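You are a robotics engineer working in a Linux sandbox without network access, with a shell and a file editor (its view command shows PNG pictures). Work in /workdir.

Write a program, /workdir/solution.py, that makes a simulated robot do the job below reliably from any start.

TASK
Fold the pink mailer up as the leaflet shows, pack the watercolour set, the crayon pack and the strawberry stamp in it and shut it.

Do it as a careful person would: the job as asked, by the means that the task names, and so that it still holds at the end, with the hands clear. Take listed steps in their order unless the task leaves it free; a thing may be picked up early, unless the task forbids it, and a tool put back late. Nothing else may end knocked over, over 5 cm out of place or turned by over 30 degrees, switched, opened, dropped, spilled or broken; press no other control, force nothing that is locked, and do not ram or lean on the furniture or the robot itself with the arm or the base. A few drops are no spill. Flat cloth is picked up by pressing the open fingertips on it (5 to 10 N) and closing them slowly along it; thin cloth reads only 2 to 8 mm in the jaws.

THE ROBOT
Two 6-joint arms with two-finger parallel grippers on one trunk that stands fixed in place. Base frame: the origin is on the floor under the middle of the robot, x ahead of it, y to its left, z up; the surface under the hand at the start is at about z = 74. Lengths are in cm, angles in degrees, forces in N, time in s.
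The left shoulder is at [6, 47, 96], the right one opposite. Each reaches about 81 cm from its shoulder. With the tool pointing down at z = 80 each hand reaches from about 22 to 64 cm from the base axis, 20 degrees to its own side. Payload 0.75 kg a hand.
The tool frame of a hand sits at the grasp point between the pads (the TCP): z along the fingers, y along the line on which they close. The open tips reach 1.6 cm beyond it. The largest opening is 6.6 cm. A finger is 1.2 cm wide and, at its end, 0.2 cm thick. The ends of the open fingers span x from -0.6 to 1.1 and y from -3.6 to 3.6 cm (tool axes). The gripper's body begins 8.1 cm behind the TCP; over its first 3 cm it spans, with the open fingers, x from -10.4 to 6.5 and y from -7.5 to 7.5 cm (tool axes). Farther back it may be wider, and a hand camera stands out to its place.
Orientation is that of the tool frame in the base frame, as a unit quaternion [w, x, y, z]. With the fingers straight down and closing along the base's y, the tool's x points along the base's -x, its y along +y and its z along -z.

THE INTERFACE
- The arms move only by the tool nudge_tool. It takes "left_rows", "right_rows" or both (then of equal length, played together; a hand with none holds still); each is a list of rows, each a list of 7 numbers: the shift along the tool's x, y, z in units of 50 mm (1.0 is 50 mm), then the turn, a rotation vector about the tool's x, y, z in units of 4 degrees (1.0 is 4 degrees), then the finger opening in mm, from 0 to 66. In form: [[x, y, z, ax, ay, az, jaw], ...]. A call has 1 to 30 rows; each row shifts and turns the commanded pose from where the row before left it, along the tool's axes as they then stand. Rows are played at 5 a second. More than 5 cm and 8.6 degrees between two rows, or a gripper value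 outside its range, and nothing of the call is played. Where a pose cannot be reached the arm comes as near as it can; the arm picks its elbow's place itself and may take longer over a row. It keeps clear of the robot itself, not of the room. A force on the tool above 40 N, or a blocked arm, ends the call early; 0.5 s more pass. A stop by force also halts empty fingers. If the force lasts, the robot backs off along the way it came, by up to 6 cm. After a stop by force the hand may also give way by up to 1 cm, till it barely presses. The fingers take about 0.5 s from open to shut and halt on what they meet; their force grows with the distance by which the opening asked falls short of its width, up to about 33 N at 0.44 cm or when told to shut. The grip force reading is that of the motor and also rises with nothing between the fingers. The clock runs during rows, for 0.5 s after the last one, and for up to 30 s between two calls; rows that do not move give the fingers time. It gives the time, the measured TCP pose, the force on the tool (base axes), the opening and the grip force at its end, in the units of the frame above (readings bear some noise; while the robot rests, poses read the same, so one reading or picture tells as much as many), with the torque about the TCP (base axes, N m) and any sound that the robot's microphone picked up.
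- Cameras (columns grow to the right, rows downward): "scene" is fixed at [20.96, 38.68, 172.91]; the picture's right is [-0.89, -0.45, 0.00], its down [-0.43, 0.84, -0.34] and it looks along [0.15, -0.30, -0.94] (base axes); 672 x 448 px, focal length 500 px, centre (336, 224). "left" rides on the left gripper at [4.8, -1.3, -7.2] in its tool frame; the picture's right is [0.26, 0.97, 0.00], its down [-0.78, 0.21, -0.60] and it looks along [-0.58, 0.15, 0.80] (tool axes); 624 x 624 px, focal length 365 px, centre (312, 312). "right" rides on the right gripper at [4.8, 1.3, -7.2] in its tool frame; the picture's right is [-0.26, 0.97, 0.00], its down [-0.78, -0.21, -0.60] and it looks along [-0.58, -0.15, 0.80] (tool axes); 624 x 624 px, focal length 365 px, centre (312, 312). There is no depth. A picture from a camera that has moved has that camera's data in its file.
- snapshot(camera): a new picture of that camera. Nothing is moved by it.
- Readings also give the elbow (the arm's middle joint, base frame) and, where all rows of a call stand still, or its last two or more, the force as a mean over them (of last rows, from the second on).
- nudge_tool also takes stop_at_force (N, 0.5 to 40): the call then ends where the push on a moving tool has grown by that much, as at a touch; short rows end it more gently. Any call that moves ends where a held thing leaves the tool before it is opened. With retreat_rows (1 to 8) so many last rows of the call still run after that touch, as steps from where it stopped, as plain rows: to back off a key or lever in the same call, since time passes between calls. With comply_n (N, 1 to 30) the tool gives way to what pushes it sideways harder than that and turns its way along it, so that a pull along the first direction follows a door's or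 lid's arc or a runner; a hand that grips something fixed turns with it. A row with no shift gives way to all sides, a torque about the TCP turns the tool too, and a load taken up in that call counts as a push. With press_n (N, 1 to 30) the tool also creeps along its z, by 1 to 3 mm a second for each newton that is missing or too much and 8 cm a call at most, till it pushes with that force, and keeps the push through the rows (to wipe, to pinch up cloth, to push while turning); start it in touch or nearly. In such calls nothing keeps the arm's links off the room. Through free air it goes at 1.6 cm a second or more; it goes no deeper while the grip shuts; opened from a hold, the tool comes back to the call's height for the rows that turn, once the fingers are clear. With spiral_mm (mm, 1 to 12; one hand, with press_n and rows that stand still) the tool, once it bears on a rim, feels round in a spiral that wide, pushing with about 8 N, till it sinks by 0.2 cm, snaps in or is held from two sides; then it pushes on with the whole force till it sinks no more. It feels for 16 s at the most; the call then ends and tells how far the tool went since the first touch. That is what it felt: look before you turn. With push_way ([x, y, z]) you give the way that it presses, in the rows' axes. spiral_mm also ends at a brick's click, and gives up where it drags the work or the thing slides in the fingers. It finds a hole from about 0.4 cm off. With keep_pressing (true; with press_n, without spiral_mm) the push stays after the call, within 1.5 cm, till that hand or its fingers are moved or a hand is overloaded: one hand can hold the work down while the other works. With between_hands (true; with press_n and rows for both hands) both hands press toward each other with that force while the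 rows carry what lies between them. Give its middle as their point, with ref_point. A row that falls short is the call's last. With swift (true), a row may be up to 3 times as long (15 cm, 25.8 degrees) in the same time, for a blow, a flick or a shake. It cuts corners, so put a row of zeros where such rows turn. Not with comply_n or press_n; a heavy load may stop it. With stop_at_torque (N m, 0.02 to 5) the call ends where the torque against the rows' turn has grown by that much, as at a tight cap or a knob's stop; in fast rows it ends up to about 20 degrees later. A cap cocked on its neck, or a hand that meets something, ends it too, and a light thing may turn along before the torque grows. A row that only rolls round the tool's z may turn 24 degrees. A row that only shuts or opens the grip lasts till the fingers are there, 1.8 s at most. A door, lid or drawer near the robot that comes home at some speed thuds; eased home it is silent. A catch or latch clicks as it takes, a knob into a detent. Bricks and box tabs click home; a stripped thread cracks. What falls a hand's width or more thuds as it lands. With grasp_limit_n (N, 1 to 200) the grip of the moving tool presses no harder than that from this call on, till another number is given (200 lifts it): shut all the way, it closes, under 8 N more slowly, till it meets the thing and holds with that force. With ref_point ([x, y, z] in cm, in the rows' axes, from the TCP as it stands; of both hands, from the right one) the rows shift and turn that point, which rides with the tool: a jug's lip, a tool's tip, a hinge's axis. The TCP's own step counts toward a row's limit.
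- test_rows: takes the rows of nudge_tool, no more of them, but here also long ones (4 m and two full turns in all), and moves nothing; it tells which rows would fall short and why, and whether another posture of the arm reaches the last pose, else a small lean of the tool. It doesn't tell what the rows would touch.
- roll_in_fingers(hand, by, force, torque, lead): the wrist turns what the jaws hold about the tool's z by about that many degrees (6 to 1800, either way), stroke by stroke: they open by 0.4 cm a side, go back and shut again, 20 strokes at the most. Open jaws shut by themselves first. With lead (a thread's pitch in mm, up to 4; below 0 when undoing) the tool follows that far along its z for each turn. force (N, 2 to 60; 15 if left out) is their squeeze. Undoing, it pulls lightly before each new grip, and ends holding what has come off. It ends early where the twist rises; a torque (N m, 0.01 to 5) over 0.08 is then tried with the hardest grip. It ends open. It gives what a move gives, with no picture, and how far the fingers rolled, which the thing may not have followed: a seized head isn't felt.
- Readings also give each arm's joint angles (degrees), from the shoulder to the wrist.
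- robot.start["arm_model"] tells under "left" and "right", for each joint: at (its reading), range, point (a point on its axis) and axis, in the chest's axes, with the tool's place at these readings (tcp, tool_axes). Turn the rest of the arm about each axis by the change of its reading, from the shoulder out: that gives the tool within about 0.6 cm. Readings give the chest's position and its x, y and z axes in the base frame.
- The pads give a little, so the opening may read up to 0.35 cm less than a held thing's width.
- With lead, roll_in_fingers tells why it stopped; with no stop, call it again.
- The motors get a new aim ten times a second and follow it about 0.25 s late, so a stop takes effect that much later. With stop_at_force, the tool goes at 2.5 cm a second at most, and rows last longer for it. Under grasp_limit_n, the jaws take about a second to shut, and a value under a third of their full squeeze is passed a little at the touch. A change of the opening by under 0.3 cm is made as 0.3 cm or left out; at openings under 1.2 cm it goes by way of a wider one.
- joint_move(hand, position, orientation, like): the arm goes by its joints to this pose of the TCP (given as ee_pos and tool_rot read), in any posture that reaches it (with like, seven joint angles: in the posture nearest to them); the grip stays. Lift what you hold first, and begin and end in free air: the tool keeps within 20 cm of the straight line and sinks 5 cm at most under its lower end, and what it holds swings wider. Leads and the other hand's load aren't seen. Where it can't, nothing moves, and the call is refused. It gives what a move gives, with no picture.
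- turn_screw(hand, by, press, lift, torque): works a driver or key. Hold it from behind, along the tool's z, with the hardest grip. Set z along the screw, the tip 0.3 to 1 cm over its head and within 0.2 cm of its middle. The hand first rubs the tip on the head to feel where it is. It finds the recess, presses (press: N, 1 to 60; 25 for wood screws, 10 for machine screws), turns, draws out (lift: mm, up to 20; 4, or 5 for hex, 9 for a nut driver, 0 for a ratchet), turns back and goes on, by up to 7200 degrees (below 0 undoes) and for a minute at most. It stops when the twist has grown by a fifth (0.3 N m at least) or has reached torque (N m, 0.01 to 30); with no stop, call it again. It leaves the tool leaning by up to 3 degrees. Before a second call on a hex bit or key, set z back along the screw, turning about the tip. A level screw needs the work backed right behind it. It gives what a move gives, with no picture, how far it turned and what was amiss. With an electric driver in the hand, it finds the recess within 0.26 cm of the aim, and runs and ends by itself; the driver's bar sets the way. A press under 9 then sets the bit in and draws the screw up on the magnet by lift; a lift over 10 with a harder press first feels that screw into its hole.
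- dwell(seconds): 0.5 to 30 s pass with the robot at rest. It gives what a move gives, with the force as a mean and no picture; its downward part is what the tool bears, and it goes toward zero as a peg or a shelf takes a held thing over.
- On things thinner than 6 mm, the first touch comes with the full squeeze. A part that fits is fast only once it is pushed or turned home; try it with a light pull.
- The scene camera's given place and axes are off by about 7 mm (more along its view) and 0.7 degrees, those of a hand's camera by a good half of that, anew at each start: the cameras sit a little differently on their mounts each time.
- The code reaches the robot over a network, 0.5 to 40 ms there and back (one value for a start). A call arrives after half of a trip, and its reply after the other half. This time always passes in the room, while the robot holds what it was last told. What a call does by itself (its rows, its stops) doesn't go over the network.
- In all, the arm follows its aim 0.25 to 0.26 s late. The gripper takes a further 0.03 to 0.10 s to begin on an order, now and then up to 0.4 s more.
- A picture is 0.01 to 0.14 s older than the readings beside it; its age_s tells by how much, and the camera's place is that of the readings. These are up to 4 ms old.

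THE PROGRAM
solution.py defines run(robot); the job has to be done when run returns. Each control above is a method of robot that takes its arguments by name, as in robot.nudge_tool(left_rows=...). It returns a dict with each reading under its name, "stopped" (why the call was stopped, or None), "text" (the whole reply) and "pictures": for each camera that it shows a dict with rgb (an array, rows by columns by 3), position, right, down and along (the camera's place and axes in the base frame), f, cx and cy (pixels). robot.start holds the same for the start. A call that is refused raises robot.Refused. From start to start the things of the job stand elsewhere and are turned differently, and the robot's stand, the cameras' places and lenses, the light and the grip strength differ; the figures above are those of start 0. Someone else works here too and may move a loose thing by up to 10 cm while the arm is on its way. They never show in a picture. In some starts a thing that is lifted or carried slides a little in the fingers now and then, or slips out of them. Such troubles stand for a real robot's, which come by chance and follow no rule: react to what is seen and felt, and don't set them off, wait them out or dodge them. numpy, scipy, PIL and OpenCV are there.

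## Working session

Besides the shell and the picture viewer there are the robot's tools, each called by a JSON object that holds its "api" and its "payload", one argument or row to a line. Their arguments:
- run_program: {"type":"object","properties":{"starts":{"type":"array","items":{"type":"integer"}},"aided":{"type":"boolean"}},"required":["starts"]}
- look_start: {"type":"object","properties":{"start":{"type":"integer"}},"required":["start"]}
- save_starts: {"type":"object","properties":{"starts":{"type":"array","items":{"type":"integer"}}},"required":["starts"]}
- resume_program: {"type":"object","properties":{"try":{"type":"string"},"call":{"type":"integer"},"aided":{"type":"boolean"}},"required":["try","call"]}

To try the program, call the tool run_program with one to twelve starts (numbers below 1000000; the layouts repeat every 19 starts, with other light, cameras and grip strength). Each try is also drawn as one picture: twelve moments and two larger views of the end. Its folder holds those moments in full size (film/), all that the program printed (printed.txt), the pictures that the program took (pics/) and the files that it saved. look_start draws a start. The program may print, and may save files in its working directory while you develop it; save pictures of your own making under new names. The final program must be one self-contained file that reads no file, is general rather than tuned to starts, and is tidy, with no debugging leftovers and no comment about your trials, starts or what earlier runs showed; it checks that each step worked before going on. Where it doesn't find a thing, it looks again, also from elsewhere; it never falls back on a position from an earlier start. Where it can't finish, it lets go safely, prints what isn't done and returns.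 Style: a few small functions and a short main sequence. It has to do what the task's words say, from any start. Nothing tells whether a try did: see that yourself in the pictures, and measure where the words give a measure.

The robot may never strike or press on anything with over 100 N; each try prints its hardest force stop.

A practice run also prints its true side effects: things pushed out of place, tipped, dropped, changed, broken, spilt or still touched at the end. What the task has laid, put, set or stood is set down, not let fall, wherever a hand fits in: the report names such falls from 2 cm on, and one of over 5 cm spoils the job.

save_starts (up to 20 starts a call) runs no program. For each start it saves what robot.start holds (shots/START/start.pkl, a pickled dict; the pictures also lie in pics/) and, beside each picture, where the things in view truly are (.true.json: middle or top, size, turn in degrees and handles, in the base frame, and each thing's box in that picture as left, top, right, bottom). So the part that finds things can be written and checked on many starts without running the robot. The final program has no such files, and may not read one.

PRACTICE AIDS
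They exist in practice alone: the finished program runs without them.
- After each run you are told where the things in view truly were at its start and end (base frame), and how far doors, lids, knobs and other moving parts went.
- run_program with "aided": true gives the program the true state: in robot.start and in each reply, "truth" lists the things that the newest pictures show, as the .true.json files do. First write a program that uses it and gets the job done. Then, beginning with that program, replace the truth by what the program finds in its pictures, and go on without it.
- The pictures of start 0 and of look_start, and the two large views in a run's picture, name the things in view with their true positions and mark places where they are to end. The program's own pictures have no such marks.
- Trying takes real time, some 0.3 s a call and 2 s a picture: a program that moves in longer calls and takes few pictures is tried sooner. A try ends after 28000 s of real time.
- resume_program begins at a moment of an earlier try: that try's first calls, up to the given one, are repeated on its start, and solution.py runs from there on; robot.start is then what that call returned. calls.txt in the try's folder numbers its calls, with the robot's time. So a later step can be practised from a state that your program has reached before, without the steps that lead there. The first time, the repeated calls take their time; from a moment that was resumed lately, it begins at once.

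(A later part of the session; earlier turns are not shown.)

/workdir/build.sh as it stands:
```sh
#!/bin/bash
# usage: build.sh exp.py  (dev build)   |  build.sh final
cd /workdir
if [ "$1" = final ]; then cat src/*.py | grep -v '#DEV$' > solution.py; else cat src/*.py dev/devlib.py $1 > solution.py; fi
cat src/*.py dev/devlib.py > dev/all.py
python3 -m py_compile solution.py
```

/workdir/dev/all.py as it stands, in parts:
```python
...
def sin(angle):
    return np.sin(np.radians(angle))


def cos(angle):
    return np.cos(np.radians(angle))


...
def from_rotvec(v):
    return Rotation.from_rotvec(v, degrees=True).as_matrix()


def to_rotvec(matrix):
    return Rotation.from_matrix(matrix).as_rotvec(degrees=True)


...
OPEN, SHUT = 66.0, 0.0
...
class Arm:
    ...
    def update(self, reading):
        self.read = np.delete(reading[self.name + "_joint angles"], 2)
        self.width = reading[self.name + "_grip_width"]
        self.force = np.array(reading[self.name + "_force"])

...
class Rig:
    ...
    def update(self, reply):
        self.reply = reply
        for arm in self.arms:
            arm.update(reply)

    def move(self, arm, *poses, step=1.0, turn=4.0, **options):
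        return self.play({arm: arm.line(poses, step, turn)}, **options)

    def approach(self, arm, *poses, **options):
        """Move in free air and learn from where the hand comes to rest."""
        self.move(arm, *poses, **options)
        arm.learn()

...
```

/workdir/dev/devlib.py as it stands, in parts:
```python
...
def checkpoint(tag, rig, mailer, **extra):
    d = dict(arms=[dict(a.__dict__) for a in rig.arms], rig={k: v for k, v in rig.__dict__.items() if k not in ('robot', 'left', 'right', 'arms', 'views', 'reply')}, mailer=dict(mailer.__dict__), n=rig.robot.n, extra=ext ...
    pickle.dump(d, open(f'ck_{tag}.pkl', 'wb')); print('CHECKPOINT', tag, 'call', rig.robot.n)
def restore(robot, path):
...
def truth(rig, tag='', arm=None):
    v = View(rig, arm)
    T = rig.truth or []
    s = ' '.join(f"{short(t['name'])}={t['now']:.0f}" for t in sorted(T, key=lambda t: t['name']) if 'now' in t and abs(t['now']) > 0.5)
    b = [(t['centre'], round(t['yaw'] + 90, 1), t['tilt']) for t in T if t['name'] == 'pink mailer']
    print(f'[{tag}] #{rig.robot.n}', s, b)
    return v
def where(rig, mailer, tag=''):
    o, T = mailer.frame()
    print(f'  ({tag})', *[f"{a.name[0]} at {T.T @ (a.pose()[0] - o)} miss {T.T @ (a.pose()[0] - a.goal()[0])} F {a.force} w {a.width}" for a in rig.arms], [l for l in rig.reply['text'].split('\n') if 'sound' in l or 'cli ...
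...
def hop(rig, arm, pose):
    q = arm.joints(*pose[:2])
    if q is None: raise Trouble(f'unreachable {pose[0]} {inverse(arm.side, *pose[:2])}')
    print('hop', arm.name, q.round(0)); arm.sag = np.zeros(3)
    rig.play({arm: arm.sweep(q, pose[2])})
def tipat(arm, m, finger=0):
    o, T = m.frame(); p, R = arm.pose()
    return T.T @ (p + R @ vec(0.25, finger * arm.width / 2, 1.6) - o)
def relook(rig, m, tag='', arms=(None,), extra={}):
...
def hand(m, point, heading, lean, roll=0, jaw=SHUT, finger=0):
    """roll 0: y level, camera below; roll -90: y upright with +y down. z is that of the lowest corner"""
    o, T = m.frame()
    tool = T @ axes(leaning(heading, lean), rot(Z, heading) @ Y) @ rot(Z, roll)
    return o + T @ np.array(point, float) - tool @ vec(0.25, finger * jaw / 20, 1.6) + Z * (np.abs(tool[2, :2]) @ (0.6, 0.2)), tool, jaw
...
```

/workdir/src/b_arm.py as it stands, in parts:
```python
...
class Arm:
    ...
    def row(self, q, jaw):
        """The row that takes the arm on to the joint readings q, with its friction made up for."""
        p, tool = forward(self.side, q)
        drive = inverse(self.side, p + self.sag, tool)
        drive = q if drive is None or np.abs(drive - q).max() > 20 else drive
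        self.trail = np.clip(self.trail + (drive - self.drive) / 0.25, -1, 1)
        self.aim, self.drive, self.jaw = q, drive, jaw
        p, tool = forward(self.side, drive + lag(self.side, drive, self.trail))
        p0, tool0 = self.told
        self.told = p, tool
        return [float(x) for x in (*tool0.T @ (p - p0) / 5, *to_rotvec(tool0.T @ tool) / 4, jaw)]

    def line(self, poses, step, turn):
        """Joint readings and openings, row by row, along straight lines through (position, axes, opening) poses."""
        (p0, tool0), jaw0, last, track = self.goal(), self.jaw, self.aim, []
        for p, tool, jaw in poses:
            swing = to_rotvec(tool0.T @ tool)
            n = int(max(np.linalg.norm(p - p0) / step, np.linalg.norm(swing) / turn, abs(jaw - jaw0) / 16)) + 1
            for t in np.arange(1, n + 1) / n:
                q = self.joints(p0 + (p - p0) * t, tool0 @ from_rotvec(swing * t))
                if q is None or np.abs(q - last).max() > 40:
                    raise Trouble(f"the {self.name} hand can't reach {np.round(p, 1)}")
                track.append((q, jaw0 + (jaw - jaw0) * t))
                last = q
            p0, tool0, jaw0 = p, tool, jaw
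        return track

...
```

```bash
cd /workdir && cat > dev/e8.py <<'EOF'
def run(robot):
    rig, m = restore(robot, '/workdir/runs/018_start5/ck_A.pkl')
    L, R = rig.arms
    first = True
    for u, e, lean, name in ((21.3, 15.53, 45, 'left lid wing'), (9.3, 16.65, 45, 'left back ear'), (0, 24.87, 45, 'left inner wall')):
        S = lambda v, z, j=OPEN: hand(m, (u, e + v, z), -90, lean, -90, j, 1)
        hop(rig, L, S(2.5, 6))
        rig.approach(L, S(1.5, 1.2)); relook(rig, m, 'near')
        rig.move(L, S(1.2, -.2), S(-0.4, -.2), step=0.4); print(tipat(L, m, 1), L.force)
        for w in ((-0.8, 0.4), (-1.2, 1.1), (-1.5, 1.8)):
            rig.move(L, S(*w), step=0.3); print(tipat(L, m, 1), L.force); truth(rig, 'lifted', L)
        rig.robot.dwell(seconds=3)
        rig.move(L, S(1.5, 1.8)); truth(rig, 'released', L); truth(rig, 'released')
        rig.move(L, S(2.5, 6))
EOF
./build.sh dev/e8.py
```

```text
(no output)
```

{"api": "resume_program", "payload": {
  "try": "018_start5",
  "call": 44,
  "aided": true
}}

```text
start 5: the program ran to its end; ended at 141 s after 45 calls; force stops 1, the hardest at 40 N; side effects: prize is still touched; picture: runs/019_start5/film.png
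truly, at the start (base frame, cm): pink mailer middle [31.0, 2.2, 74.1], turned -102.0 degrees; watercolour set middle [52.5, -29.1, 75.7], turned -86.0 degrees; pink mailer inside top [31.4, 2.2, 74.3], turned -102.0 degrees; crayon pack middle [43.7, -30.0, 75.7], turned -81.0 degrees; strawberry stamp middle [61.2, -28.2, 75.8], turned -79.0 degrees; pink mailer back wall middle [40.9, 0.1, 74.1], turned to -0.0 degrees (shut 90.0, open 0.0); pink mailer left outer wall middle [34.1, 16.2, 74.1], turned to 0.0 degrees (shut 90.0, open 0.0); pink mailer left back ear middle [43.6, 13.3, 74.1], turned to 0.0 degrees (shut 90.0, open 0.0); pink mailer front wall middle [21.2, 4.4, 74.1], turned to 0.0 degrees (shut 90.0, open 0.0); pink mailer left wall top middle [34.8, 19.8, 74.1], turned to 0.0 degrees (shut 90.0, open 0.0); pink mailer lid middle [50.5, -2.0, 74.1], turned to 0.0 degrees (shut 90.0, open 0.0); pink mailer right outer wall middle [28.0, -11.7, 74.1], turned to 0.0 degrees (shut 90.0, open 0.0); pink mailer right back ear middle [37.9, -13.1, 74.1], turned to 0.0 degrees (shut 90.0, open 0.0); pink mailer left front ear middle [24.2, 17.5, 74.1], turned to -0.0 degrees (shut 90.0, open 0.0); pink mailer left lid wing middle [53.2, 10.0, 74.1], turned to 0.0 degrees (shut 90.0, open 0.0); pink mailer left inner wall middle [35.6, 23.4, 74.1], turned to 0.0 degrees (shut 90.0, open 0.0)
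truly, at the end (base frame, cm): pink mailer middle [32.6, 10.5, 74.1], turned -88.0 degrees; watercolour set middle [52.5, -29.1, 75.7], turned -86.0 degrees; pink mailer inside top [33.0, 10.5, 74.3], turned -88.0 degrees; crayon pack middle [43.7, -30.0, 75.7], turned -81.0 degrees; strawberry stamp middle [61.2, -28.2, 75.8], turned -79.0 degrees; pink mailer front wall middle [22.6, 10.1, 74.2], turned to 0.1 degrees (shut 90.0, open 0.0); pink mailer left inner wall middle [31.7, 32.2, 74.2], turned to 0.0 degrees (shut 90.0, open 0.0); pink mailer right outer wall middle [33.2, -3.7, 74.2], turned to 0.0 degrees (shut 90.0, open 0.0); pink mailer back wall middle [42.7, 10.9, 74.2], turned to 0.0 degrees (shut 90.0, open 0.0); pink mailer left wall top middle [31.8, 28.5, 74.1], turned to 0.0 degrees (shut 90.0, open 0.0); pink mailer right front ear middle [23.3, -3.4, 74.2], turned to 0.0 degrees (shut 90.0, open 0.0); pink mailer right wall top middle [33.4, -7.5, 74.2], turned to -0.0 degrees (shut 90.0, open 0.0); pink mailer left outer wall middle [32.0, 24.8, 74.1], turned to -0.0 degrees (shut 90.0, open 0.0); pink mailer right back ear middle [43.1, -2.5, 74.2], turned to 0.0 degrees (shut 90.0, open 0.0); pink mailer right inner wall middle [33.5, -11.1, 74.2], turned to -0.0 degrees (shut 90.0, open 0.0); pink mailer left front ear middle [22.1, 23.6, 74.2], turned to 0.0 degrees (shut 90.0, open 0.0)
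truly, parts that move: pink mailer back wall turns from 90 (shut) to 0 (open) degrees: -0 at the start, -0 to -0 on the way, 0 at the end; pink mailer left outer wall turns from 90 (shut) to 0 (open) degrees: 0 at the start, 0 to 0 on the way, -0 at the end; pink mailer left back ear turns from 90 (shut) to 0 (open) degrees: 0 at the start, 0 to 14.9 on the way, -0 at the end; pink mailer front wall turns from 90 (shut) to 0 (open) degrees: 0 at the start, 0 to 0.1 on the way, 0.1 at the end; pink mailer left wall top turns from 90 (shut) to 0 (open) degrees: 0 at the start, 0 to 0 on the way, 0 at the end; pink mailer lid turns from 90 (shut) to 0 (open) degrees: 0 at the start, 0 to 0 on the way, -0 at the end; pink mailer right outer wall turns from 90 (shut) to 0 (open) degrees: 0 at the start, 0 to 0 on the way, 0 at the end; pink mailer right back ear turns from 90 (shut) to 0 (open) degrees: 0 at the start, -0.1 to 0 on the way, 0 at the end
hop left [  4.  32. 100.  58.  55. -29.]
   learn left [ 0.11 -0.05  0.06]
[near] #47  [([32.0, 10.8, 74.1], 8.0, 0)]
    fit 219 0.05 [31.69 10.37  7.46]
[21.48 15.05  0.1 ] [-10.4   4.7   6.6]
[21.5  14.6   0.65] [-0.9  0.9 -6.7]
[lifted] #50  [([32.2, 10.7, 74.1], 6.0, 0)]
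[21.58 14.27  1.49] [-2.4 -0.2 -6.7]
[lifted] #52  [([32.2, 10.7, 74.1], 6.0, 0)]
[21.55 13.94  2.18] [ 2.1 -0.6 -8.3]
[lifted] #54  [([32.2, 10.7, 74.1], 6.0, 0)]
[released] #57  [([32.2, 10.8, 74.1], 6.0, 0)]
[released] #58  [([32.2, 10.8, 74.1], 6.0, 0)]
hop left [  7.  18. 129.  69.  48. -45.]
   learn left [-0.07 -0.02 -0.15]
[near] #62  [([32.2, 10.8, 74.1], 6.0, 0)]
    fit 226 0.05 [31.93 10.4   5.69]
[ 9.64 16.41  0.1 ] [-8.9  6.7  8.4]
[ 9.58 16.1   0.28] [ 2.   5.2 -7.7]
[lifted] #65  [([32.5, 10.6, 74.1], 3.0, 0)]
[ 9.69 15.92  0.92] [ 1.4  5.4 -7.9]
[lifted] #67 LBE=6 [([32.6, 10.5, 74.1], 3.0, 0)]
[ 9.78 15.7   1.78] [ 1.1  6.6 -6.3]
[lifted] #69 LBE=14 [([32.6, 10.5, 74.1], 3.0, 0)]
[released] #72  [([32.6, 10.5, 74.1], 2.0, 0)]
[released] #73  [([32.6, 10.5, 74.1], 2.0, 0)]
hop left [ -9.   8. 147.  63.  52. -59.]
   learn left [ 0.05 -0.06 -0.01]
[near] #77  [([32.6, 10.5, 74.1], 2.0, 0)]
    fit 218 0.05 [32.34 10.1   2.18]
SHORT left stopped in row 12 (left hand): the force on the tool passed its limit at 40 N (the readings are from after the stop); the commanded pose is now the measured one []
[ 0.42 25.28  0.06] [ 0.3 -2.7 -0.3]
[ 0.38 24.14  0.75] [ 8.1  0.9 -9.2]
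[lifted] #80  [([32.6, 10.5, 74.1], 2.0, 0)]
[ 0.28 23.7   1.36] [  6.8  -0.3 -11.2]
[lifted] #82  [([32.6, 10.5, 74.1], 2.0, 0)]
[ 0.29 23.43  2.14] [ 7.2  0.2 -9.6]
[lifted] #84  [([32.6, 10.5, 74.1], 2.0, 0)]
[released] #87  [([32.6, 10.5, 74.1], 2.0, 0)]
[released] #88  [([32.6, 10.5, 74.1], 2.0, 0)]
```

```bash
cd /workdir && cat > dev/e8.py <<'EOF'
def run(robot):
    rig, m = restore(robot, '/workdir/runs/018_start5/ck_A.pkl')
    L, R = rig.arms
    for u, h, e, lean in ((21.3, 9.7, 15.53, 20), (9.3, 10.5, 16.65, 10), (0, 18.0, 24.87, 20)):
        S = lambda v, z, j=OPEN: hand(m, (u, e + v, z), -90, lean, -90, j, 1)
        A = lambda a, c: S((e - h - c) * cos(a) - (e - h), (e - h - c) * sin(a) - 0.1)
        hop(rig, L, S(1.5, 6))
        rig.approach(L, S(0.8, 1.2)); relook(rig, m, 'near')
        rig.move(L, S(0.7, -.2), S(-0.3, -.2), step=0.3); print(tipat(L, m, 1), L.force)
        for w in (((3, 0.6), (8, 0.8)), ((15, 0.9), (25, 1.0)), ((35, 1.1), (45, 1.2))):
            rig.move(L, *[A(*x) for x in w], step=0.25); print(tipat(L, m, 1), L.force); truth(rig, 'lifted', L)
        rig.robot.dwell(seconds=3)
        rig.move(L, A(40, -0.5), A(20, -1), S(1.5, 6)); truth(rig, 'released', L); truth(rig, 'released')
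EOF
./build.sh dev/e8.py
```

```text
(no output)
```

{"api": "resume_program", "payload": {
  "try": "018_start5",
  "call": 44,
  "aided": true
}}

```text
start 5: the program ran to its end; ended at 146 s after 42 calls; force stops 0; side effects: prize is still touched; picture: runs/020_start5/film.png
truly, at the start (base frame, cm): pink mailer middle [31.0, 2.2, 74.1], turned -102.0 degrees; watercolour set middle [52.5, -29.1, 75.7], turned -86.0 degrees; pink mailer inside top [31.4, 2.2, 74.3], turned -102.0 degrees; crayon pack middle [43.7, -30.0, 75.7], turned -81.0 degrees; strawberry stamp middle [61.2, -28.2, 75.8], turned -79.0 degrees; pink mailer back wall middle [40.9, 0.1, 74.1], turned to -0.0 degrees (shut 90.0, open 0.0); pink mailer left outer wall middle [34.1, 16.2, 74.1], turned to 0.0 degrees (shut 90.0, open 0.0); pink mailer left back ear middle [43.6, 13.3, 74.1], turned to 0.0 degrees (shut 90.0, open 0.0); pink mailer front wall middle [21.2, 4.4, 74.1], turned to 0.0 degrees (shut 90.0, open 0.0); pink mailer left wall top middle [34.8, 19.8, 74.1], turned to 0.0 degrees (shut 90.0, open 0.0); pink mailer lid middle [50.5, -2.0, 74.1], turned to 0.0 degrees (shut 90.0, open 0.0); pink mailer right outer wall middle [28.0, -11.7, 74.1], turned to 0.0 degrees (shut 90.0, open 0.0); pink mailer right back ear middle [37.9, -13.1, 74.1], turned to 0.0 degrees (shut 90.0, open 0.0); pink mailer left front ear middle [24.2, 17.5, 74.1], turned to -0.0 degrees (shut 90.0, open 0.0); pink mailer left lid wing middle [53.2, 10.0, 74.1], turned to 0.0 degrees (shut 90.0, open 0.0); pink mailer left inner wall middle [35.6, 23.4, 74.1], turned to 0.0 degrees (shut 90.0, open 0.0)
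truly, at the end (base frame, cm): pink mailer middle [32.3, 9.1, 74.1], turned -87.0 degrees; watercolour set middle [52.5, -29.1, 75.7], turned -86.0 degrees; pink mailer inside top [32.7, 9.1, 74.3], turned -87.0 degrees; crayon pack middle [43.7, -30.0, 75.7], turned -81.0 degrees; strawberry stamp middle [61.2, -28.2, 75.8], turned -79.0 degrees; pink mailer front wall middle [22.3, 8.6, 74.2], turned to 0.1 degrees (shut 90.0, open 0.0); pink mailer left inner wall middle [31.2, 30.7, 74.5], turned to 6.5 degrees (shut 90.0, open 0.0); pink mailer left wall top middle [31.4, 27.1, 74.2], turned to -1.3 degrees (shut 90.0, open 0.0); pink mailer back wall middle [42.3, 9.6, 74.1], turned to -0.0 degrees (shut 90.0, open 0.0); pink mailer right outer wall middle [33.0, -5.1, 74.2], turned to 0.0 degrees (shut 90.0, open 0.0); pink mailer left outer wall middle [31.6, 23.3, 74.2], turned to 0.1 degrees (shut 90.0, open 0.0); pink mailer right front ear middle [23.0, -4.9, 74.2], turned to 0.0 degrees (shut 90.0, open 0.0); pink mailer right wall top middle [33.1, -8.9, 74.2], turned to -0.0 degrees (shut 90.0, open 0.0); pink mailer right back ear middle [42.8, -3.9, 74.2], turned to 0.0 degrees (shut 90.0, open 0.0); pink mailer left back ear middle [41.5, 22.9, 75.0], turned to 17.0 degrees (shut 90.0, open 0.0); pink mailer left front ear middle [21.7, 22.1, 74.2], turned to 0.0 degrees (shut 90.0, open 0.0)
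truly, parts that move: pink mailer back wall turns from 90 (shut) to 0 (open) degrees: -0 at the start, -0 to -0 on the way, -0 at the end; pink mailer left outer wall turns from 90 (shut) to 0 (open) degrees: 0 at the start, 0 to 2 on the way, 0.1 at the end; pink mailer left back ear turns from 90 (shut) to 0 (open) degrees: 0 at the start, 0 to 39.2 on the way, 17 at the end; pink mailer front wall turns from 90 (shut) to 0 (open) degrees: 0 at the start, 0 to 0.1 on the way, 0.1 at the end; pink mailer left wall top turns from 90 (shut) to 0 (open) degrees: 0 at the start, -1.3 to 14.2 on the way, -1.3 at the end; pink mailer lid turns from 90 (shut) to 0 (open) degrees: 0 at the start, 0 to 0 on the way, -0 at the end; pink mailer right outer wall turns from 90 (shut) to 0 (open) degrees: 0 at the start, 0 to 0 on the way, 0 at the end; pink mailer right back ear turns from 90 (shut) to 0 (open) degrees: 0 at the start, 0 to 0 on the way, 0 at the end
hop left [16. 32. 91. 23. 51.  8.]
   learn left [ 0.09  0.12 -0.01]
[near] #47  [([32.0, 10.8, 74.1], 8.0, 0)]
    fit 204 0.05 [31.69 10.37  7.44]
[21.65 15.46 -0.02] [-12.2   7.5   4.6]
[21.41 14.61  0.88] [-0.4  0.6 -6.9]
[lifted] #50  [([32.1, 10.8, 74.1], 7.0, 0)]
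[21.42 14.05  2.12] [-1.9  0.1 -7. ]
[lifted] #52  [([32.1, 10.8, 74.1], 6.0, 0)]
[21.46 12.97  3.43] [-0.7  0.7 -8.3]
[lifted] #54  [([32.1, 10.8, 74.1], 6.0, 0)]
[released] #57  [([32.1, 10.8, 74.1], 6.0, 0)]
[released] #58  [([32.1, 10.8, 74.1], 6.0, 0)]
hop left [ 27.  19. 115.  11.  42.  24.]
   learn left [ 0.3  -0.11 -0.08]
[near] #61  [([32.1, 10.8, 74.1], 6.0, 0)]
    fit 200 0.05 [31.87 10.4   6.17]
[ 9.74 16.68 -0.05] [-12.5  12.7  10.3]
[10.   16.38  0.55] [ 0.5  9.9 -8.2]
[lifted] #64 LBE=6 [([32.2, 10.7, 74.1], 5.0, 0)]
[10.29 15.65  2.14] [ 0.9  9.3 -6.6]
[lifted] #66 LBE=20 [([32.2, 10.5, 74.1], 4.0, 0)]
[10.42 14.56  3.75] [-0.4 10.4 -2.6]
[lifted] #68 LBE=38 [([32.2, 10.3, 74.1], 4.0, 0)]
[released] #71 LBE=17 [([32.2, 10.3, 74.1], 3.0, 0)]
[released] #72 LBE=17 [([32.2, 10.3, 74.1], 3.0, 0)]
hop left [ 15.   1. 144.  34.  34. -10.]
   learn left [ 0.13  0.01 -0.04]
[near] #75 LBE=17 [([32.2, 10.3, 74.1], 3.0, 0)]
    fit 217 0.04 [31.98  9.96  3.14]
[ 0.49 24.97  0.  ] [-11.7  16.   17.1]
[ 0.55 24.71  0.58] [-2.9 12.8 -9.5]
[lifted] #78 LBE=17 LOW=2 [([32.2, 10.2, 74.1], 3.0, 0)]
[ 0.49 23.79  2.32] [ 0.  10.4 -6. ]
[lifted] #80 LBE=17 LIW=10 LWT=10 [([32.3, 9.6, 74.1], 3.0, 0)]
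[ 0.67 22.58  3.98] [-3.3 13.  -3.4]
[lifted] #82 LBE=17 LIW=21 LWT=14 [([32.3, 9.2, 74.1], 3.0, 0)]
[released] #85 LBE=17 LIW=6 LWT=-1 [([32.3, 9.1, 74.1], 3.0, 0)]
[released] #86 LBE=17 LIW=6 LWT=-1 [([32.3, 9.1, 74.1], 3.0, 0)]
```

```bash
cd /workdir && cat > dev/e8.py <<'EOF'
def run(robot):
    rig, m = restore(robot, '/workdir/runs/018_start5/ck_A.pkl')
    L, R = rig.arms
    H = lambda z: hand(m, (-2, -3, z), 90, 30, 0, 45)
    G = lambda z: hand(m, (19.5, -7, z), 45, 45, 0, 0)
    rig.move(R, H(3), G(3), G(1), step=2); rig.move(R, G(-0.7), step=0.5); where(rig, m, 'hold')
    u, h, e, lean = 20.5, 9.7, 15.53, 15
    S = lambda v, z, j=OPEN: hand(m, (u, e + v, z), -90, lean, -90, j, 1)
    A = lambda a, c: S((e - h - c) * cos(a) - (e - h), (e - h - c) * sin(a) - 0.1)
    hop(rig, L, S(1.5, 6))
    rig.approach(L, S(0.8, 1.2)); relook(rig, m, 'near')
    rig.move(L, S(0.7, -.2), S(-0.5, -.2), step=0.3); print(tipat(L, m, 1), L.force)
    for w in (((3, 0.7), (8, 0.9)), ((15, 1.0), (25, 1.1)), ((35, 1.2), (45, 1.3))):
        rig.move(L, *[A(*x) for x in w], step=0.25); print(tipat(L, m, 1), L.force); truth(rig, 'lifted', L)
    rig.robot.dwell(seconds=3)
    rig.move(L, A(40, -0.5), A(20, -1), S(1.5, 3)); truth(rig, 'released', L)
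    rig.move(R, G(3), H(3), H(1), step=2); rig.move(R, H(-0.5), step=0.5); relook(rig, m, 'held')
    checkpoint('lifted', rig, m)
    S = lambda v, z, j=OPEN: hand(m, (21, v, z), -90, 50, -90, j, 1)
    rig.move(L, S(17, 1.2, SHUT), S(16.8, 0.15, SHUT), S(14, 0.15, SHUT), step=0.8); print(tipat(L, m, 1), L.force); truth(rig, 'under')
    A = lambda a, r, v, heading, lean: hand(m, (6.65 + r * cos(a), v, r * sin(a)), heading, lean, -90)
    for w in ((10, 14, 12, -95, 50), (20, 13, 10, -110, 55), (35, 10, 8.5, -125, 55), (50, 7.5, 7.5, -135, 55), (70, 6, 7, -145, 55), (90, 6, 7, -145, 55), (110, 6, 7, -145, 50), (125, 6, 7, -145, 50), (138, 6, 7, -145, 50)):
        rig.move(L, A(*w), step=0.8); print(tipat(L, m), L.force); truth(rig, str(w[0]))
    rig.update(rig.robot.dwell(seconds=10))
    rig.move(L, A(110, 6, 7, -145, 50), A(80, 6, 7, -145, 55), A(50, 8, 10, -145, 55), A(45, 12, 20, -125, 55)); truth(rig, 'free'); truth(rig, 'free', L)
    checkpoint('back', rig, m)
EOF
./build.sh dev/e8.py
```

```text
(no output)
```

{"api": "resume_program", "payload": {
  "try": "018_start5",
  "call": 44,
  "aided": true
}}

```text
start 5: the program crashed; ended at 115 s after 16 calls; force stops 0; side effects: prize lid is still touched; picture: runs/021_start5/film.png
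truly, at the start (base frame, cm): pink mailer middle [31.0, 2.2, 74.1], turned -102.0 degrees; watercolour set middle [52.5, -29.1, 75.7], turned -86.0 degrees; pink mailer inside top [31.4, 2.2, 74.3], turned -102.0 degrees; crayon pack middle [43.7, -30.0, 75.7], turned -81.0 degrees; strawberry stamp middle [61.2, -28.2, 75.8], turned -79.0 degrees; pink mailer back wall middle [40.9, 0.1, 74.1], turned to -0.0 degrees (shut 90.0, open 0.0); pink mailer left outer wall middle [34.1, 16.2, 74.1], turned to 0.0 degrees (shut 90.0, open 0.0); pink mailer left back ear middle [43.6, 13.3, 74.1], turned to 0.0 degrees (shut 90.0, open 0.0); pink mailer front wall middle [21.2, 4.4, 74.1], turned to 0.0 degrees (shut 90.0, open 0.0); pink mailer left wall top middle [34.8, 19.8, 74.1], turned to 0.0 degrees (shut 90.0, open 0.0); pink mailer lid middle [50.5, -2.0, 74.1], turned to 0.0 degrees (shut 90.0, open 0.0); pink mailer right outer wall middle [28.0, -11.7, 74.1], turned to 0.0 degrees (shut 90.0, open 0.0); pink mailer right back ear middle [37.9, -13.1, 74.1], turned to 0.0 degrees (shut 90.0, open 0.0); pink mailer left front ear middle [24.2, 17.5, 74.1], turned to -0.0 degrees (shut 90.0, open 0.0); pink mailer left lid wing middle [53.2, 10.0, 74.1], turned to 0.0 degrees (shut 90.0, open 0.0); pink mailer left inner wall middle [35.6, 23.4, 74.1], turned to 0.0 degrees (shut 90.0, open 0.0)
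truly, at the end (base frame, cm): pink mailer middle [32.1, 9.9, 74.2], turned -82.0 degrees; watercolour set middle [52.5, -29.1, 75.7], turned -86.0 degrees; pink mailer inside top [32.5, 10.0, 74.3], turned -82.0 degrees; crayon pack middle [43.7, -30.0, 75.7], turned -81.0 degrees; strawberry stamp middle [61.2, -28.2, 75.8], turned -79.0 degrees; pink mailer right lid wing middle [53.7, 0.7, 74.2], turned to 0.1 degrees (shut 90.0, open 0.0); pink mailer left lid wing middle [50.1, 25.0, 74.2], turned to 0.5 degrees (shut 90.0, open 0.0); pink mailer lid middle [51.8, 12.8, 74.1], turned to 0.0 degrees (shut 90.0, open 0.0); pink mailer right back ear middle [43.9, -2.0, 74.2], turned to 0.0 degrees (shut 90.0, open 0.0); pink mailer back wall middle [42.0, 11.4, 74.1], turned to -0.0 degrees (shut 90.0, open 0.0); pink mailer left back ear middle [39.9, 24.7, 74.2], turned to 0.0 degrees (shut 90.0, open 0.0); pink mailer tuck flap middle [61.2, 14.2, 74.2], turned to 0.0 degrees (shut 90.0, open 0.0); pink mailer right outer wall middle [34.2, -4.2, 74.2], turned to 0.0 degrees (shut 90.0, open 0.0); pink mailer left outer wall middle [30.0, 24.0, 74.2], turned to -0.0 degrees (shut 90.0, open 0.0); pink mailer left wall top middle [29.4, 27.7, 74.2], turned to 0.0 degrees (shut 90.0, open 0.0); pink mailer right wall top middle [34.7, -7.9, 74.2], turned to 0.0 degrees (shut 90.0, open 0.0)
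truly, parts that move: pink mailer back wall turns from 90 (shut) to 0 (open) degrees: -0 at the start, -0 to -0 on the way, -0 at the end; pink mailer left outer wall turns from 90 (shut) to 0 (open) degrees: 0 at the start, 0 to 0 on the way, -0 at the end; pink mailer left back ear turns from 90 (shut) to 0 (open) degrees: 0 at the start, 0 to 0 on the way, 0 at the end; pink mailer front wall turns from 90 (shut) to 0 (open) degrees: 0 at the start, 0 to 0 on the way, 0 at the end; pink mailer left wall top turns from 90 (shut) to 0 (open) degrees: 0 at the start, 0 to 0 on the way, 0 at the end; pink mailer lid turns from 90 (shut) to 0 (open) degrees: 0 at the start, 0 to 0 on the way, 0 at the end; pink mailer right outer wall turns from 90 (shut) to 0 (open) degrees: 0 at the start, 0 to 0 on the way, 0 at the end; pink mailer right back ear turns from 90 (shut) to 0 (open) degrees: 0 at the start, 0 to 0 on the way, 0 at the end
  (hold) l at [ 8.16 15.86  5.82] miss [-0.18  0.13  0.01] F [ 3.9 -1.8 -6.1] w 0.0 r at [19.12 -7.38  1.85] miss [0.29 0.29 0.82] F [-13.  -11.   11.6] w 0.0 []
hop left [19. 32. 91. 16. 52. 15.]
   learn left [ 0.05  0.08 -0.11]
[near] #49  [([32.1, 10.8, 74.2], 8.0, 0)]
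    fit 193 0.07 [31.83 10.39  7.89]
[20.8  15.47 -0.03] [-14.3   9.5   8.2]
[20.67 14.84  0.46] [ 1.8  2.  -9. ]
[lifted] #52 LLW=5 [([32.1, 10.0, 74.2], 8.0, 0)]
[20.62 13.87  1.96] [-2.1  2.1 -7.3]
[lifted] #54  [([32.1, 9.9, 74.2], 8.0, 0)]
[20.59 12.78  3.15] [-1.9  0.9 -7.2]
[lifted] #56  [([32.1, 9.9, 74.2], 8.0, 0)]
[released] #59  [([32.1, 9.9, 74.2], 8.0, 0)]
Traceback (most recent call last):
  File "solution.py", line 685, in run
    rig.move(R, G(3), H(3), H(1), step=2); rig.move(R, H(-0.5), step=0.5); relook(rig, m, 'held')
    ~~~~~~~~^^^^^^^^^^^^^^^^^^^^^^^^^^^^^
  File "solution.py", line 216, in move
    return self.play({arm: arm.line(poses, step, turn)}, **options)
           ~~~~~~~~~^^^^^^^^^^^^^^^^^^^^^^^^^^^^^^^^^^^^^^^^^^^^^^^
  File "solution.py", line 199, in play
    reply = self.robot.nudge_tool(**rows, **options)
  File "solution.py", line 574, in g
    return f(**k)
Refused: row 1 steps farther than a row can; nothing moved
```

```bash
cd /workdir && python3 - <<'EOF'
s=open('src/b_arm.py').read()
old=s[s.index("        p0, tool0 = self.told\n"):s.index("    def line(self")]
new='''        p0, tool0 = self.told
        shift, swing = p - p0, to_rotvec(tool0.T @ tool)
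        share = 1 / max(1, np.linalg.norm(shift) / 4.9, np.linalg.norm(swing) / 8.4)
        self.told = p0 + shift * share, tool0 @ from_rotvec(swing * share)
        return [float(x) for x in (*tool0.T @ shift * share / 5, *swing * share / 4, jaw)]

'''
s=s.replace(old,new)
open('src/b_arm.py','w').write(s)
s=open('dev/e8.py').read()
old=s[s.index("    rig.move(L, S(0.7, -.2), S(-0.5"):s.index("    rig.robot.dwell(seconds=3)")]
s=s.replace(old,'''    rig.move(L, S(0.7, -.2), S(-1.2, -.2), step=0.4); print(tipat(L, m, 1), L.force)
    rig.move(L, *[A(*x) for x in ((5, 1.5), (15, 1.8), (30, 2.0), (50, 2.2))], step=0.7); print(tipat(L, m, 1), L.force); truth(rig, 'lifted', L)
''')
open('dev/e8.py','w').write(s)
EOF
./build.sh dev/e8.py
```

```text
(no output)
```

{"api": "resume_program", "payload": {
  "try": "018_start5",
  "call": 44,
  "aided": true
}}

```text
start 5: the program ran to its end; ended at 149 s after 38 calls; force stops 0; side effects: prize is still touched; picture: runs/022_start5/film.png
truly, at the start (base frame, cm): pink mailer middle [31.0, 2.2, 74.1], turned -102.0 degrees; watercolour set middle [52.5, -29.1, 75.7], turned -86.0 degrees; pink mailer inside top [31.4, 2.2, 74.3], turned -102.0 degrees; crayon pack middle [43.7, -30.0, 75.7], turned -81.0 degrees; strawberry stamp middle [61.2, -28.2, 75.8], turned -79.0 degrees; pink mailer back wall middle [40.9, 0.1, 74.1], turned to -0.0 degrees (shut 90.0, open 0.0); pink mailer left outer wall middle [34.1, 16.2, 74.1], turned to 0.0 degrees (shut 90.0, open 0.0); pink mailer left back ear middle [43.6, 13.3, 74.1], turned to 0.0 degrees (shut 90.0, open 0.0); pink mailer front wall middle [21.2, 4.4, 74.1], turned to 0.0 degrees (shut 90.0, open 0.0); pink mailer left wall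 top middle [34.8, 19.8, 74.1], turned to 0.0 degrees (shut 90.0, open 0.0); pink mailer lid middle [50.5, -2.0, 74.1], turned to 0.0 degrees (shut 90.0, open 0.0); pink mailer right outer wall middle [28.0, -11.7, 74.1], turned to 0.0 degrees (shut 90.0, open 0.0); pink mailer right back ear middle [37.9, -13.1, 74.1], turned to 0.0 degrees (shut 90.0, open 0.0); pink mailer left front ear middle [24.2, 17.5, 74.1], turned to -0.0 degrees (shut 90.0, open 0.0); pink mailer left lid wing middle [53.2, 10.0, 74.1], turned to 0.0 degrees (shut 90.0, open 0.0); pink mailer left inner wall middle [35.6, 23.4, 74.1], turned to 0.0 degrees (shut 90.0, open 0.0)
truly, at the end (base frame, cm): pink mailer middle [32.5, 10.0, 74.1], turned -84.0 degrees; watercolour set middle [52.5, -29.1, 75.7], turned -86.0 degrees; pink mailer inside top [32.9, 10.1, 74.3], turned -84.0 degrees; crayon pack middle [43.7, -30.0, 75.7], turned -81.0 degrees; strawberry stamp middle [61.2, -28.2, 75.8], turned -79.0 degrees; pink mailer front wall middle [22.5, 8.9, 74.2], turned to 0.0 degrees (shut 90.0, open 0.0); pink mailer right outer wall middle [34.0, -4.2, 74.2], turned to 0.0 degrees (shut 90.0, open 0.0); pink mailer back wall middle [42.5, 11.1, 74.1], turned to -0.0 degrees (shut 90.0, open 0.0); pink mailer left back ear middle [40.8, 24.5, 74.2], turned to 0.0 degrees (shut 90.0, open 0.0); pink mailer left lid wing middle [51.0, 24.4, 74.2], turned to -0.0 degrees (shut 90.0, open 0.0); pink mailer right front ear middle [24.1, -4.5, 74.2], turned to 0.0 degrees (shut 90.0, open 0.0); pink mailer right wall top middle [34.4, -7.9, 74.2], turned to -0.0 degrees (shut 90.0, open 0.0); pink mailer right back ear middle [43.8, -2.3, 74.2], turned to 0.0 degrees (shut 90.0, open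 0.0); pink mailer left outer wall middle [30.9, 24.2, 74.1], turned to 0.0 degrees (shut 90.0, open 0.0); pink mailer left front ear middle [21.1, 22.3, 74.2], turned to 0.0 degrees (shut 90.0, open 0.0); pink mailer left inner wall middle [30.1, 31.5, 74.2], turned to 0.0 degrees (shut 90.0, open 0.0)
truly, parts that move: pink mailer back wall turns from 90 (shut) to 0 (open) degrees: -0 at the start, -0 to -0 on the way, -0 at the end; pink mailer left outer wall turns from 90 (shut) to 0 (open) degrees: 0 at the start, 0 to 0 on the way, 0 at the end; pink mailer left back ear turns from 90 (shut) to 0 (open) degrees: 0 at the start, 0 to 0 on the way, 0 at the end; pink mailer front wall turns from 90 (shut) to 0 (open) degrees: 0 at the start, 0 to 0 on the way, 0 at the end; pink mailer left wall top turns from 90 (shut) to 0 (open) degrees: 0 at the start, 0 to 0 on the way, 0 at the end; pink mailer lid turns from 90 (shut) to 0 (open) degrees: 0 at the start, 0 to 0 on the way, -0 at the end; pink mailer right outer wall turns from 90 (shut) to 0 (open) degrees: 0 at the start, 0 to 0 on the way, 0 at the end; pink mailer right back ear turns from 90 (shut) to 0 (open) degrees: 0 at the start, 0 to 0 on the way, 0 at the end
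  (hold) l at [ 8.16 15.86  5.82] miss [-0.18  0.13  0.01] F [ 3.9 -1.8 -6.1] w 0.0 r at [19.2  -7.46  1.78] miss [0.38 0.22 0.75] F [-11.9 -11.1  11. ] w 0.0 []
hop left [19. 32. 91. 16. 52. 15.]
   learn left [ 0.05  0.05 -0.12]
[near] #49  [([32.1, 10.8, 74.2], 8.0, 0)]
    fit 190 0.06 [31.82 10.39  7.9 ]
[20.9 15.  -0. ] [-12.2  10.9   7.5]
[20.62 11.91  2.78] [-2.2  1.7 -8.1]
[lifted] #52 LLW=1 [([32.1, 9.3, 74.2], 8.0, 0)]
[released] #55 LLW=1 [([32.1, 9.3, 74.2], 8.0, 0)]
[held] #58 LLW=1 [([32.3, 9.8, 74.1], 8.0, 0)]
    fit 209 0.05 [32.02  9.4   7.21]
CHECKPOINT lifted call 58
[21.16 14.02  0.32] [-10.7   2.6   7. ]
[under] #60  [([32.4, 9.8, 74.1], 6.0, 0)]
[20.42 11.93  2.5 ] [-2.9  0.6 -6.7]
[10] #62  [([32.4, 9.9, 74.1], 6.0, 0)]
[18.91  9.97  4.45] [-14.1   2.1   5. ]
[20] #64  [([32.4, 9.9, 74.1], 6.0, 0)]
[14.76  8.4   5.69] [-14.4   3.4   4.1]
[35] #66  [([32.4, 9.9, 74.1], 6.0, 0)]
[11.47  7.49  5.73] [-14.4   4.1   5.1]
[50] #68  [([32.4, 9.9, 74.1], 6.0, 0)]
[8.73 6.95 5.65] [-13.1   5.4   3.9]
[70] #70  [([32.4, 9.9, 74.1], 6.0, 0)]
[6.58 7.   6.07] [14.4 -5.7 -7.2]
[90] #72  [([32.4, 9.9, 74.1], 6.0, 0)]
[4.51 7.08 5.79] [12.8 -6.1 -7.1]
[110] #74  [([32.4, 9.9, 74.1], 6.0, 0)]
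[3.21 7.   4.99] [12.4 -4.7 -6.8]
[125] #76  [([32.4, 9.9, 74.1], 6.0, 0)]
[2.2  7.02 4.15] [ 9.8 -4.1 -2.7]
[138] #78  [([32.4, 10.0, 74.1], 6.0, 0)]
[free] #81  [([32.5, 10.0, 74.1], 6.0, 0)]
[free] #82  [([32.5, 10.0, 74.1], 6.0, 0)]
CHECKPOINT back call 82
```

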